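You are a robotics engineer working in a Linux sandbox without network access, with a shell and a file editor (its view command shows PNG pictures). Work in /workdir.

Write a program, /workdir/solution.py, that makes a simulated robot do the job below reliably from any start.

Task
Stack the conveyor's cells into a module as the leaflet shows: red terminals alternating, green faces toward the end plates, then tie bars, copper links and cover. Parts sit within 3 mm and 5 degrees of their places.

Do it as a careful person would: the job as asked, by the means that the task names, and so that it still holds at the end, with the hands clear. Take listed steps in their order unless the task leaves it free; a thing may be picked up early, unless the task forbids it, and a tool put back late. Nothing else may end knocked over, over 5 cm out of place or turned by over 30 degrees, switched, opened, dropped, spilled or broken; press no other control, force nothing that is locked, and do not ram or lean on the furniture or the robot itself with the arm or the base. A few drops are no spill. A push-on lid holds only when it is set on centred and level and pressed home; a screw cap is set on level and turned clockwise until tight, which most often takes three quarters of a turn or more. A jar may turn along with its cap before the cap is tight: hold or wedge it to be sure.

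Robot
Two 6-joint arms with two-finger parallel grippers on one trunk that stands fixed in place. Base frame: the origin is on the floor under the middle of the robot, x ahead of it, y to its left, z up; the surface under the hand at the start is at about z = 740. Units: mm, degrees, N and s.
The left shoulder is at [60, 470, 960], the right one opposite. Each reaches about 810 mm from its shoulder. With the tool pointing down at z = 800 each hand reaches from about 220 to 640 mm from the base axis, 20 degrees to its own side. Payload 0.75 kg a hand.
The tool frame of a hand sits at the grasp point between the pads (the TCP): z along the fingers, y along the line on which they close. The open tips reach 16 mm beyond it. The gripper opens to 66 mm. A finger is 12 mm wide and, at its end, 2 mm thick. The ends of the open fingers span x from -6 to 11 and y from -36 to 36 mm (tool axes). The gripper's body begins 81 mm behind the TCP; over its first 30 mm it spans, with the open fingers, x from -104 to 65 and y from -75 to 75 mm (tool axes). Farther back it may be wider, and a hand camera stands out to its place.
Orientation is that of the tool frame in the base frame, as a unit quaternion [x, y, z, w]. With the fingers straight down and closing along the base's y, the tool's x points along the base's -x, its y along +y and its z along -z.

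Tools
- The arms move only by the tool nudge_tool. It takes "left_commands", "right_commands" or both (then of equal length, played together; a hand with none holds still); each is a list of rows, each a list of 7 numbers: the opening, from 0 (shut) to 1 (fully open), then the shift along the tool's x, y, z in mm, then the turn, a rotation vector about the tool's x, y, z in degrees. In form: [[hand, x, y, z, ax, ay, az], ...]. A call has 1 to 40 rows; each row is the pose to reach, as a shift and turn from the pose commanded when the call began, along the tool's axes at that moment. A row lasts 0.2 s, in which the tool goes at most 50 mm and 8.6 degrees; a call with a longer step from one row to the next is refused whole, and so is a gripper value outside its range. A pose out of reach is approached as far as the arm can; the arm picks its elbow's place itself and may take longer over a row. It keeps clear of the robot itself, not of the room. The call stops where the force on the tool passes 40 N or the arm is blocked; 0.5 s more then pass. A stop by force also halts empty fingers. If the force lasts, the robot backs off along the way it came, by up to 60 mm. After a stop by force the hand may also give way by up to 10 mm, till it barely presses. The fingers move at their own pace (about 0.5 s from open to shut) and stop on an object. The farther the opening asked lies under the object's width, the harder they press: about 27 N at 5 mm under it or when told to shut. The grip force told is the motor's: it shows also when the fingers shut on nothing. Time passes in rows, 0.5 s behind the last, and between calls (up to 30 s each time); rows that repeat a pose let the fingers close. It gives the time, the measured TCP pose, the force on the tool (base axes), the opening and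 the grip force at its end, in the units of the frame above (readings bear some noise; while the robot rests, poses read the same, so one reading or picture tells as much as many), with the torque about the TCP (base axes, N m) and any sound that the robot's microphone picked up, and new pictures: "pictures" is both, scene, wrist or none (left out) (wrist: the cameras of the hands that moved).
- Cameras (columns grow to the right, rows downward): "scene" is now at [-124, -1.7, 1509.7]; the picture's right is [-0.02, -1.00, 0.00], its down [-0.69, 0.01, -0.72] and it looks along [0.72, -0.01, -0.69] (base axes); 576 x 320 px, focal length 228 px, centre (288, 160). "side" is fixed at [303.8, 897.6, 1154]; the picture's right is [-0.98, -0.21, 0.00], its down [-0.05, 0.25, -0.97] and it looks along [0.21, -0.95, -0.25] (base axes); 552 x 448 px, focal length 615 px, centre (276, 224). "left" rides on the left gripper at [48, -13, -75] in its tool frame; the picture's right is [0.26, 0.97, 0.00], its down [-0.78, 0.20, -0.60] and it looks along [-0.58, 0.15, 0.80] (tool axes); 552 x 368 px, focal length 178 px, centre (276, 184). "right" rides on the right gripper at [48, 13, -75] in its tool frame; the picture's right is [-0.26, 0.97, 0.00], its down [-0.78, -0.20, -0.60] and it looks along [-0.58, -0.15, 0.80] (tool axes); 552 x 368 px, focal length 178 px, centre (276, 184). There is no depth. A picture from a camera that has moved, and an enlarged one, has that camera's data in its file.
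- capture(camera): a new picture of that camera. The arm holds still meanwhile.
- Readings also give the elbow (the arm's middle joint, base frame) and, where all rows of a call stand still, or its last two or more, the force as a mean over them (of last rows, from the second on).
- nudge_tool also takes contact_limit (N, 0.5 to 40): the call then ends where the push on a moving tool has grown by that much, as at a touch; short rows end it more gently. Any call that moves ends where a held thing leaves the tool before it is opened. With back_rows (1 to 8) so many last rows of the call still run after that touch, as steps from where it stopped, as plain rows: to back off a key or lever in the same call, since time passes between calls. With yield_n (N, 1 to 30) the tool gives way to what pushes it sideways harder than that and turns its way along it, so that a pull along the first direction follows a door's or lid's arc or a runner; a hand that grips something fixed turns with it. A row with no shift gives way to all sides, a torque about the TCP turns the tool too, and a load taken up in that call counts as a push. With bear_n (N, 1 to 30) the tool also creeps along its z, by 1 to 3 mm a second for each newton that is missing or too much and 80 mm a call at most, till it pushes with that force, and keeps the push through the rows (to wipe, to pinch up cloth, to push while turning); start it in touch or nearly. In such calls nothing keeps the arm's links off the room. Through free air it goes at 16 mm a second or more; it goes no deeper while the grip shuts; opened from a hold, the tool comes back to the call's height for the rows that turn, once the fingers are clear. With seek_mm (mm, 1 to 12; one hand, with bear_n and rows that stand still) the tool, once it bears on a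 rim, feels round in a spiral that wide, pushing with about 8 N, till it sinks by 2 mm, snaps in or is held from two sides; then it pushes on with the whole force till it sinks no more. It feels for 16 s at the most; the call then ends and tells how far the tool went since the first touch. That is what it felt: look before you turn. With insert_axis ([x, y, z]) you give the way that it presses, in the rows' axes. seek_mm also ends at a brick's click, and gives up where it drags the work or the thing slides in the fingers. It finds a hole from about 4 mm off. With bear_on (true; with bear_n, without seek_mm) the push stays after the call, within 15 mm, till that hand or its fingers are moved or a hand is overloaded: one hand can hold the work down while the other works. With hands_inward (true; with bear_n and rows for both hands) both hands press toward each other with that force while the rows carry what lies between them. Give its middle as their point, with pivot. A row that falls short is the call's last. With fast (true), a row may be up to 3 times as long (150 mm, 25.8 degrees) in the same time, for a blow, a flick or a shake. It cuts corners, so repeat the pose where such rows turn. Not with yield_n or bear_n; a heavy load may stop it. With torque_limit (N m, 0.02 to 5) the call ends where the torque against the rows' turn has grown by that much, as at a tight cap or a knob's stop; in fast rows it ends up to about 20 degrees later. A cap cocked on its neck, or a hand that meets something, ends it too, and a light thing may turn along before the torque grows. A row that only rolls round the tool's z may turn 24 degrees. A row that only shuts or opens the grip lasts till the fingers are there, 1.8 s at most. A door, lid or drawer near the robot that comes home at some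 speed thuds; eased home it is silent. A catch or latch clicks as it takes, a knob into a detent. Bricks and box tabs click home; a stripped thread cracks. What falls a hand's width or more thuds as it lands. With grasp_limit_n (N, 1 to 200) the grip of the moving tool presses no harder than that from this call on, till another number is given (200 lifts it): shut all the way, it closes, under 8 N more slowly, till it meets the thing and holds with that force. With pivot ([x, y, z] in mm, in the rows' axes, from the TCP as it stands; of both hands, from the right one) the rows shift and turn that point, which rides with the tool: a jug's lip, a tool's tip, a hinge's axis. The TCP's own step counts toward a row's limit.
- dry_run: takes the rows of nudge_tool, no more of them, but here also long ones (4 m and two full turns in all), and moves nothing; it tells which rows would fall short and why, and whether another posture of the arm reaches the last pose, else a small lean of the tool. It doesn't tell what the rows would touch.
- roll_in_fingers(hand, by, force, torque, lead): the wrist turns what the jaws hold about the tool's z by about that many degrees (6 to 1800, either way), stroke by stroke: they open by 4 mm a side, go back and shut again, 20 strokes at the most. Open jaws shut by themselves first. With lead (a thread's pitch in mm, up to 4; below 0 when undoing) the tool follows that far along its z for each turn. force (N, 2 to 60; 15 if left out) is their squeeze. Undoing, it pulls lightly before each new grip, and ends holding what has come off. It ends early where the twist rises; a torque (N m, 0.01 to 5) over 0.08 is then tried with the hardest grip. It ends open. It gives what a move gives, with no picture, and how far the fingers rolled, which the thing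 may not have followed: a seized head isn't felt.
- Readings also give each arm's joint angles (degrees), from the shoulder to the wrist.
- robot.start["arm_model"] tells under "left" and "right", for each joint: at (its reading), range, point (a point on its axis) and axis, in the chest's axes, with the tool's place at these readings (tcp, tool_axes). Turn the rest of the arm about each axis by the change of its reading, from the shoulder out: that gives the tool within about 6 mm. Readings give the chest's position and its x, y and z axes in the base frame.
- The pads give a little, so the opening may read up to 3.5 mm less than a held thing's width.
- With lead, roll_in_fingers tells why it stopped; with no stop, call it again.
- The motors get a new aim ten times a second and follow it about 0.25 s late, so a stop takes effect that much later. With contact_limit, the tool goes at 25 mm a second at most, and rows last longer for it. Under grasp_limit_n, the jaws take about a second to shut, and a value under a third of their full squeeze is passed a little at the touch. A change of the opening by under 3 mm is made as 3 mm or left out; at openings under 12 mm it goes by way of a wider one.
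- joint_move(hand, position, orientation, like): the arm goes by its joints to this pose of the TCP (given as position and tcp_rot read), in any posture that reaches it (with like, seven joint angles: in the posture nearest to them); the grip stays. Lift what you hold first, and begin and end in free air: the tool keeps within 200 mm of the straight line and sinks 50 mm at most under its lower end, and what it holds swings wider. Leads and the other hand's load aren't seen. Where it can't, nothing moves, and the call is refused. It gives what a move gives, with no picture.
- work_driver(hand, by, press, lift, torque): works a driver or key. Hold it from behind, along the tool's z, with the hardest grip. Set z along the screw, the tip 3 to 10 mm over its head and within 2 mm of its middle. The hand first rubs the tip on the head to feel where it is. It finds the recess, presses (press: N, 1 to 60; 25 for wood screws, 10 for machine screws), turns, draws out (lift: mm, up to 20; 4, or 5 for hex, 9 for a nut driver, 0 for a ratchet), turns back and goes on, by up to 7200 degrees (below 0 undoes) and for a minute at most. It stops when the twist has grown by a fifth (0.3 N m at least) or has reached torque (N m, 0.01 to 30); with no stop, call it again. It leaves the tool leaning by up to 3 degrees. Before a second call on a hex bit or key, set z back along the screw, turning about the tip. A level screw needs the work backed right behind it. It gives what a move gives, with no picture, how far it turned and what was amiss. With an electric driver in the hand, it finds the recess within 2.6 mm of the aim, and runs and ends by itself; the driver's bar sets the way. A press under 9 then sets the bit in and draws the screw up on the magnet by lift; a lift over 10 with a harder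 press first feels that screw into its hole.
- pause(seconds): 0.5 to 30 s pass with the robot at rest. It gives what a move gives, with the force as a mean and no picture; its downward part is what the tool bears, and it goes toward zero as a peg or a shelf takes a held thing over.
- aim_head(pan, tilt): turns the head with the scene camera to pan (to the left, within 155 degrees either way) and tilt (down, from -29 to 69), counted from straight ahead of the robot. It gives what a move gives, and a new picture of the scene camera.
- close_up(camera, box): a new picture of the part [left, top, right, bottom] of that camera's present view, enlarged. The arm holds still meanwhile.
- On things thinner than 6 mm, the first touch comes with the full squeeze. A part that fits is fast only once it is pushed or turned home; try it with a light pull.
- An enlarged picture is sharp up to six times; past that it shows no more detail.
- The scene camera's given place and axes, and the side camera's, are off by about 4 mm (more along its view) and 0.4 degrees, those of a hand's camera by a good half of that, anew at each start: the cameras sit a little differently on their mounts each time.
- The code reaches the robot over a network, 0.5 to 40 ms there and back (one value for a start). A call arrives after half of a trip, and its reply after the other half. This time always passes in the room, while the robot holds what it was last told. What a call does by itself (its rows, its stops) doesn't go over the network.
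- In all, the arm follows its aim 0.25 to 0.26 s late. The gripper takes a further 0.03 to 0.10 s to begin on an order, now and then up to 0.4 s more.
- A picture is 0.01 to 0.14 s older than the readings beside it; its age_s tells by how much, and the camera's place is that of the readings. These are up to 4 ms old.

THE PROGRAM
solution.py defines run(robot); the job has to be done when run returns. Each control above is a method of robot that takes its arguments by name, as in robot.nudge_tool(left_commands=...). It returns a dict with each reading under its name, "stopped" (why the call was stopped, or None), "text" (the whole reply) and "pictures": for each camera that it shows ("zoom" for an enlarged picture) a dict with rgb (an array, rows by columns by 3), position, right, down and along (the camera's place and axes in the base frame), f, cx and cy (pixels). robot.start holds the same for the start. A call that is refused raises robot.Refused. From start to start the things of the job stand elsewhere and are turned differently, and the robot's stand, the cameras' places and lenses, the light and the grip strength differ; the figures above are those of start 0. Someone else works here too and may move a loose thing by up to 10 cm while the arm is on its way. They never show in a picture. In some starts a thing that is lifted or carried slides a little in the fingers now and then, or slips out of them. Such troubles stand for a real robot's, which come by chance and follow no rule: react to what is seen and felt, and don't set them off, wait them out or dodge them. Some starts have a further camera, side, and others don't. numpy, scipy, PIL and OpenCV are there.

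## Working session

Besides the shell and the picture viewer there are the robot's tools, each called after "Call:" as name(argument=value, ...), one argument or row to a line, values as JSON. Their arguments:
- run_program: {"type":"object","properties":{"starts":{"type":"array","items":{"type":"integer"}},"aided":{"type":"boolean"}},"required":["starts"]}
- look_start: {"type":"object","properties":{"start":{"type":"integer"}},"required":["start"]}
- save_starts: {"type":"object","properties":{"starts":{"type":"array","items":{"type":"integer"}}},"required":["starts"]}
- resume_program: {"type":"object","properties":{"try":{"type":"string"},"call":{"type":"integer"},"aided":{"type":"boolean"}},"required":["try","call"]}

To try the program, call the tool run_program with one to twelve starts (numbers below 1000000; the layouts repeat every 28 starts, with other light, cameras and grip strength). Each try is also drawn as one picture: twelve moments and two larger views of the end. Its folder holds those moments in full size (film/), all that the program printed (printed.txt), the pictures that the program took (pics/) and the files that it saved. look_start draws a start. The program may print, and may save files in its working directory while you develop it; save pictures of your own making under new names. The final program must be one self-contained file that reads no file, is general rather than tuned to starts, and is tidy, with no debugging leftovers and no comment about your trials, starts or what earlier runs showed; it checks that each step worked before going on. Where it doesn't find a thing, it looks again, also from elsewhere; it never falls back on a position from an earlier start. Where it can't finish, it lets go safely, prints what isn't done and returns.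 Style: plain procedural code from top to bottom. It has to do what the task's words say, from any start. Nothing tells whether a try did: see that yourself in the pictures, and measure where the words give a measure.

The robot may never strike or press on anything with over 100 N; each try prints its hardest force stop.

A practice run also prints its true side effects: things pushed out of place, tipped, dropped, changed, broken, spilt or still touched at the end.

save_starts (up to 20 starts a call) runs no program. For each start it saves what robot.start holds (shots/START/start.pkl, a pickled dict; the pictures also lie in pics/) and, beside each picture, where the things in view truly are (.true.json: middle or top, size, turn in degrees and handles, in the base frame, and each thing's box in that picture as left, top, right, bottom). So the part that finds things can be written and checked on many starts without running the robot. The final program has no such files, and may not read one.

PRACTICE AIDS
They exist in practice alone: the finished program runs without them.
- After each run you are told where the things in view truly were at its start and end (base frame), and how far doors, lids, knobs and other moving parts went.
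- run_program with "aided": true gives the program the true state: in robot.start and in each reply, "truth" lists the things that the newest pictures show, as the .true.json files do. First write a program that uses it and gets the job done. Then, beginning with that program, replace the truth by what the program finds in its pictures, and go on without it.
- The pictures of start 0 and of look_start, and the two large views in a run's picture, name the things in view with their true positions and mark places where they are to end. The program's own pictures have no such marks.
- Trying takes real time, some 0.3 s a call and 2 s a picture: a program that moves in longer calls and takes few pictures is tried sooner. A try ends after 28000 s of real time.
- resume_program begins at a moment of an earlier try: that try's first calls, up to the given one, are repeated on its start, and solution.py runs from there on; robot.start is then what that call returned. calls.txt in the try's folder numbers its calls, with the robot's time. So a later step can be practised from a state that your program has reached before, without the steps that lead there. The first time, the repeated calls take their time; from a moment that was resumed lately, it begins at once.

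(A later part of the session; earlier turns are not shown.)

```bash
cd /workdir && grep -B12 -A14 'hunt 10 \[ -3.29' runs/024_start[035]/out.txt | cut -d- -f2- | cut -c1-170; sed -n '/== s19/,$p' runs/024_start0/out.txt | cut -c1-170;  sed -n '/== s19/,$p' runs/024_start3/out.txt | cut -c1-170
```

```text
  prepare copper link 4.4 None
  prepare copper link 4.4 None
  prepare copper link inf 13.5
PLAN r c14 L8a10 q64>46(88,-302,0) copper link [ 579.89 -264.98  740.  ]
  travel right 40.0 [[16.0, 82.0, 89.0], [16.0, 82.0, 89.0], [60.0, 35.0, 92.0], [61.0, 37.0, 88.0]]
  sight 0.97 [ 1.18 -1.19 -3.5  -0.06  0.06  0.04]
  hunt 3 [ 0.62  0.3   3.51 -0.25 -0.51  0.15]
  hunt 1 [-0.64 -0.24 -0.46 -0.49  0.01  0.24]
  gap 18.8 33.4 [ 0.6   0.51  0.45  0.31  0.4  -0.09]
  held 0.97 [-1.74 -0.11 -0.2  -0.07 -0.74  0.31] [0.11 0.06 0.34 0.68 0.85 0.19] 5 18.8
  travel right 38.0 [[63.0, 41.0, 83.0], [59.0, 37.0, 91.0], [37.0, 77.0, 71.0], [43.0, 79.0, 63.0]]
  held 0.91 [-1.66 -0.02 -0.4  -0.27  0.02  0.33] [0.04 0.13 0.36 0.69 0.77 0.17] 5 18.8
3.29   1.23 -12.6    0.06   1.7   -0.12]
  sink 19.6 0.2
  set [ 8.53 -2.33 16.41  0.   -1.6   0.12]
  prepare copper link 4.6 None
  prepare cover 4.4 None
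== p call 102 t 186 wall 368 cpu 20 {'joint_move': 10, 'aim_head': 3, 'close_up': 44, 'nudge_tool': 287}
PLAN r c7 L30 q36H>41 cell [327.69  60.55 789.5 ]
  travel right 42.0 [[41.0, 77.0, 67.0], [32.0, 65.0, 88.0], [30.0, 72.0, 54.0], [31.0, 75.0, 50.0]]
  sight 0.87 [ 5.43  1.05 -0.69  0.16  0.05  0.27]
  hunt 5 [-0.19  0.4   4.41  0.12  0.49  0.39]
  hunt 2 [-0.91 -0.07  0.67 -0.73  0.83  0.39]
  gap 26.3 32.7 [ 1.09  0.24 -0.57  0.75 -0.57  0.03]
  held 0.85 [ 0.21 -1.29  0.28  1.02  0.62  0.11] [0.31 0.18 0.1  0.16 0.2  0.07] 3 26.3
  travel right 27.0 [[36.0, 69.0, 52.0], [36.0, 46.0, 76.0], [36.0, 51.0, 122.0], [42.0, 65.0, 104.0]]
  module 0.92 [-0.78 -1.72  0.37  0.09  0.18  0.24] [0.24 0.42 0.52 0.21 0.14 0.11]
== s19 call 838 t 1450 wall 2572 cpu 82 {'joint_move': 12, 'aim_head': 3, 'close_up': 181, 'nudge_tool': 2294}
PLAN r c6 L23 q61>42 cover [ 704.71 -549.14  740.  ]
  travel right 34.0 [[9.0, 92.0, 79.0], [9.0, 92.0, 79.0], [54.0, 48.0, 62.0], [54.0, 48.0, 62.0]]
  sight 0.94 [-2.24  2.37 -4.58 -0.06 -0.15  0.02]
  hunt 2 [ 0.81  0.05  3.25  0.07 -0.04  0.08]
  hunt 4 [0.49 0.03 0.33 1.02 0.81 0.1 ]
  gap 17.5 27.3 [ 0.87 -0.26 -0.18  0.2  -1.13 -0.01]
  held 0.98 [ 0.23 -0.51 -0.47  0.33  0.59  0.06] [0.13 0.14 0.1  0.11 0.1  0.11] 3 17.5
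  travel right 39.0 [[58.0, 48.0, 58.0], [49.0, 33.0, 79.0], [41.0, 48.0, 109.0], [41.0, 56.0, 100.0]]
  module 0.66 [ 0.66 -0.02 -0.38 -0.16  0.03 -0.1 ] [0.25 0.2  0.16 0.11 0.14 0.06]
  mate 0.95 [ 0.14 -0.3   0.06  0.13  0.   -0.03]
  mate 0.9 [ 0.16 -0.06  0.   -0.    0.14 -0.04]
  held 0.97 [ 0.16 -0.59 -0.6   0.24  0.55  0.08] [0.09 0.17 0.1  0.08 0.13 0.12] 3 17.5
  hunt 8 [ 0.14  0.04  1.09 -0.15 -0.13  0.08]
  module 0.63 [-0.53  0.56 -0.56  0.32  0.25  0.09] [0.27 0.18 0.13 0.1  0.15 0.06]
  mate 0.95 [ 0.2  -0.15  0.04  0.09  0.03 -0.05]
  mate 0.9 [-0.01 -0.06 -0.01  0.02  0.02 -0.04]
  held 0.97 [ 0.15 -0.59 -0.61  0.21  0.57  0.1 ] [0.1  0.18 0.11 0.09 0.14 0.13] 3 17.5
  hunt 1 [ 0.38 -0.15  0.52  0.17 -0.09  0.13]
  before [-0.17  0.35  1.47 -0.01 -0.09 -0.13] [ 43.26  42.12  57.14 -18.96  98.49 -45.28]
  sink 8.5 5.3
  entered [-1.27 -0.86 -3.76 -0.5   0.26 -0.14]
  sink 8.7 5.1
  module 0.63 [-0.66  0.12  0.01  0.12  0.29 -0.05] [0.25 0.18 0.13 0.1  0.14 0.05]
  mate 0.93 [ 0.09 -0.1   0.02  0.06  0.04  0.01]
  mate 0.78 [-0.03 -0.17 -0.04  0.11 -0.03 -0.02]
  held 0.97 [ 0.1  -0.64 -0.64  0.21  0.4   0.09] [0.1  0.18 0.11 0.09 0.14 0.13] 2 17.5
  down [-1.45 -1.38  0.73 -0.95  0.48 -0.17]
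  base 0.83 [ 2.13  0.13  0.56  0.05 -0.29 -0.04] [0.68 0.64 0.75 0.19 0.21 0.24]
  RESULT cover 0.7 [-3.11 -0.02 -0.18]
    other end plate 0.8 [-2.43  0.98  0.17]
    other end plate 0.75 [-1.61  0.04  0.47]
  travel right 90.0 [[46.0, 32.0, 118.0], [46.0, 32.0, 118.0], [-11.0, 98.0, 95.0], [-11.0, 98.0, 95.0]]
== end call 870 t 1505 wall 2666 cpu 85 {'joint_move': 12, 'aim_head': 3, 'close_up': 186, 'nudge_tool': 2380}
== s19 call 724 t 1240 wall 2275 cpu 71 {'joint_move': 12, 'aim_head': 3, 'close_up': 172, 'nudge_tool': 2016}
PLAN r c5 L8 q57>21 cover [ 616.62 -646.69  740.  ]
  travel right 35.0 [[8.0, 93.0, 82.0], [8.0, 93.0, 82.0], [53.0, 47.0, 77.0], [53.0, 47.0, 77.0]]
  sight 0.95 [-4.91  1.85 -4.76 -0.25 -0.27 -0.11]
  hunt 1 [-0.38  0.29  2.69  0.32  0.01  0.16]
  hunt 3 [ 0.51 -0.4  -0.89  0.3   0.28  0.03]
  gap 17.4 33.4 [-0.1  -0.67  1.03  0.78  0.19  0.03]
  held 0.93 [ 0.   -0.52 -0.44  0.36 -0.09 -0.09] [0.1  0.16 0.1  0.09 0.13 0.12] 0 17.4
  travel right 41.0 [[54.0, 53.0, 70.0], [48.0, 32.0, 96.0], [17.0, 85.0, 73.0], [19.0, 91.0, 64.0]]
  module 0.64 [ 0.08  0.21  0.6   0.06 -0.01  0.01] [0.27 0.2  0.13 0.11 0.15 0.05]
  mate 0.66 [-0.31 -0.19  0.04  0.11 -0.19  0.03]
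  mate 0.99 [-0.09 -0.11  0.    0.06 -0.05  0.05]
  held 0.97 [-0.81 -0.5  -0.46  0.43  0.14  0.03] [0.08 0.47 0.12 0.13 0.13 0.13] 1 17.4
  hunt 3 [ 0.25 -0.06  0.41  0.03 -0.63  0.06]
  module 0.58 [-0.34 -0.18  0.06  0.05  0.05 -0.04] [0.26 0.18 0.12 0.09 0.15 0.05]
  mate 0.89 [-0.14  0.03 -0.01 -0.04 -0.06  0.03]
  mate 1.0 [-0.02 -0.03 -0.    0.01 -0.01  0.01]
  held 0.96 [ 0.06 -0.48 -0.44  0.43 -0.04 -0.01] [0.08 0.17 0.1  0.08 0.13 0.13] 0 17.4
  hunt 10 [-0.71 -0.45  0.07  0.18 -0.42  0.06]
  before [ 1.08  0.65  1.93 -0.06  0.2  -0.06] [ 28.91  19.97  91.66   4.44  62.66 116.75]
  sink 8.9 9.7
  entered [-0.51 -0.74 -7.82 -0.69  1.33  0.07]
  sink 4.7 3.1
  module 0.57 [ 0.28  0.19 -0.33  0.07  0.02 -0.  ] [0.27 0.17 0.11 0.09 0.15 0.05]
  mate 0.85 [ 0.   -0.07  0.01  0.05  0.01  0.01]
  mate 0.0 [0. 0. 0. 0. 0. 0.]
  held 0.97 [-0.37 -0.15 -0.34 -0.13  0.9   0.09] [0.09 0.48 0.13 0.14 0.14 0.14] 4 17.4
  down [-0.58 -0.66 -1.09 -0.11  1.02 -0.04]
  base 0.99 [-0.55 -0.36  0.22 -0.04  0.07 -0.03] [0.83 0.71 0.93 0.22 0.21 0.25]
  RESULT cover 0.64 [-0.19  2.44 -1.27]
    other end plate 0.87 [ 0.06  0.42 -0.34]
    other end plate 0.62 [-1.04  0.43  1.65]
  travel right 95.0 [[16.0, 78.0, 81.0], [16.0, 78.0, 81.0], [-12.0, 99.0, 91.0], [-12.0, 99.0, 91.0]]
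== end call 758 t 1295 wall 2381 cpu 75 {'joint_move': 12, 'aim_head': 3, 'close_up': 178, 'nudge_tool': 2114}
```

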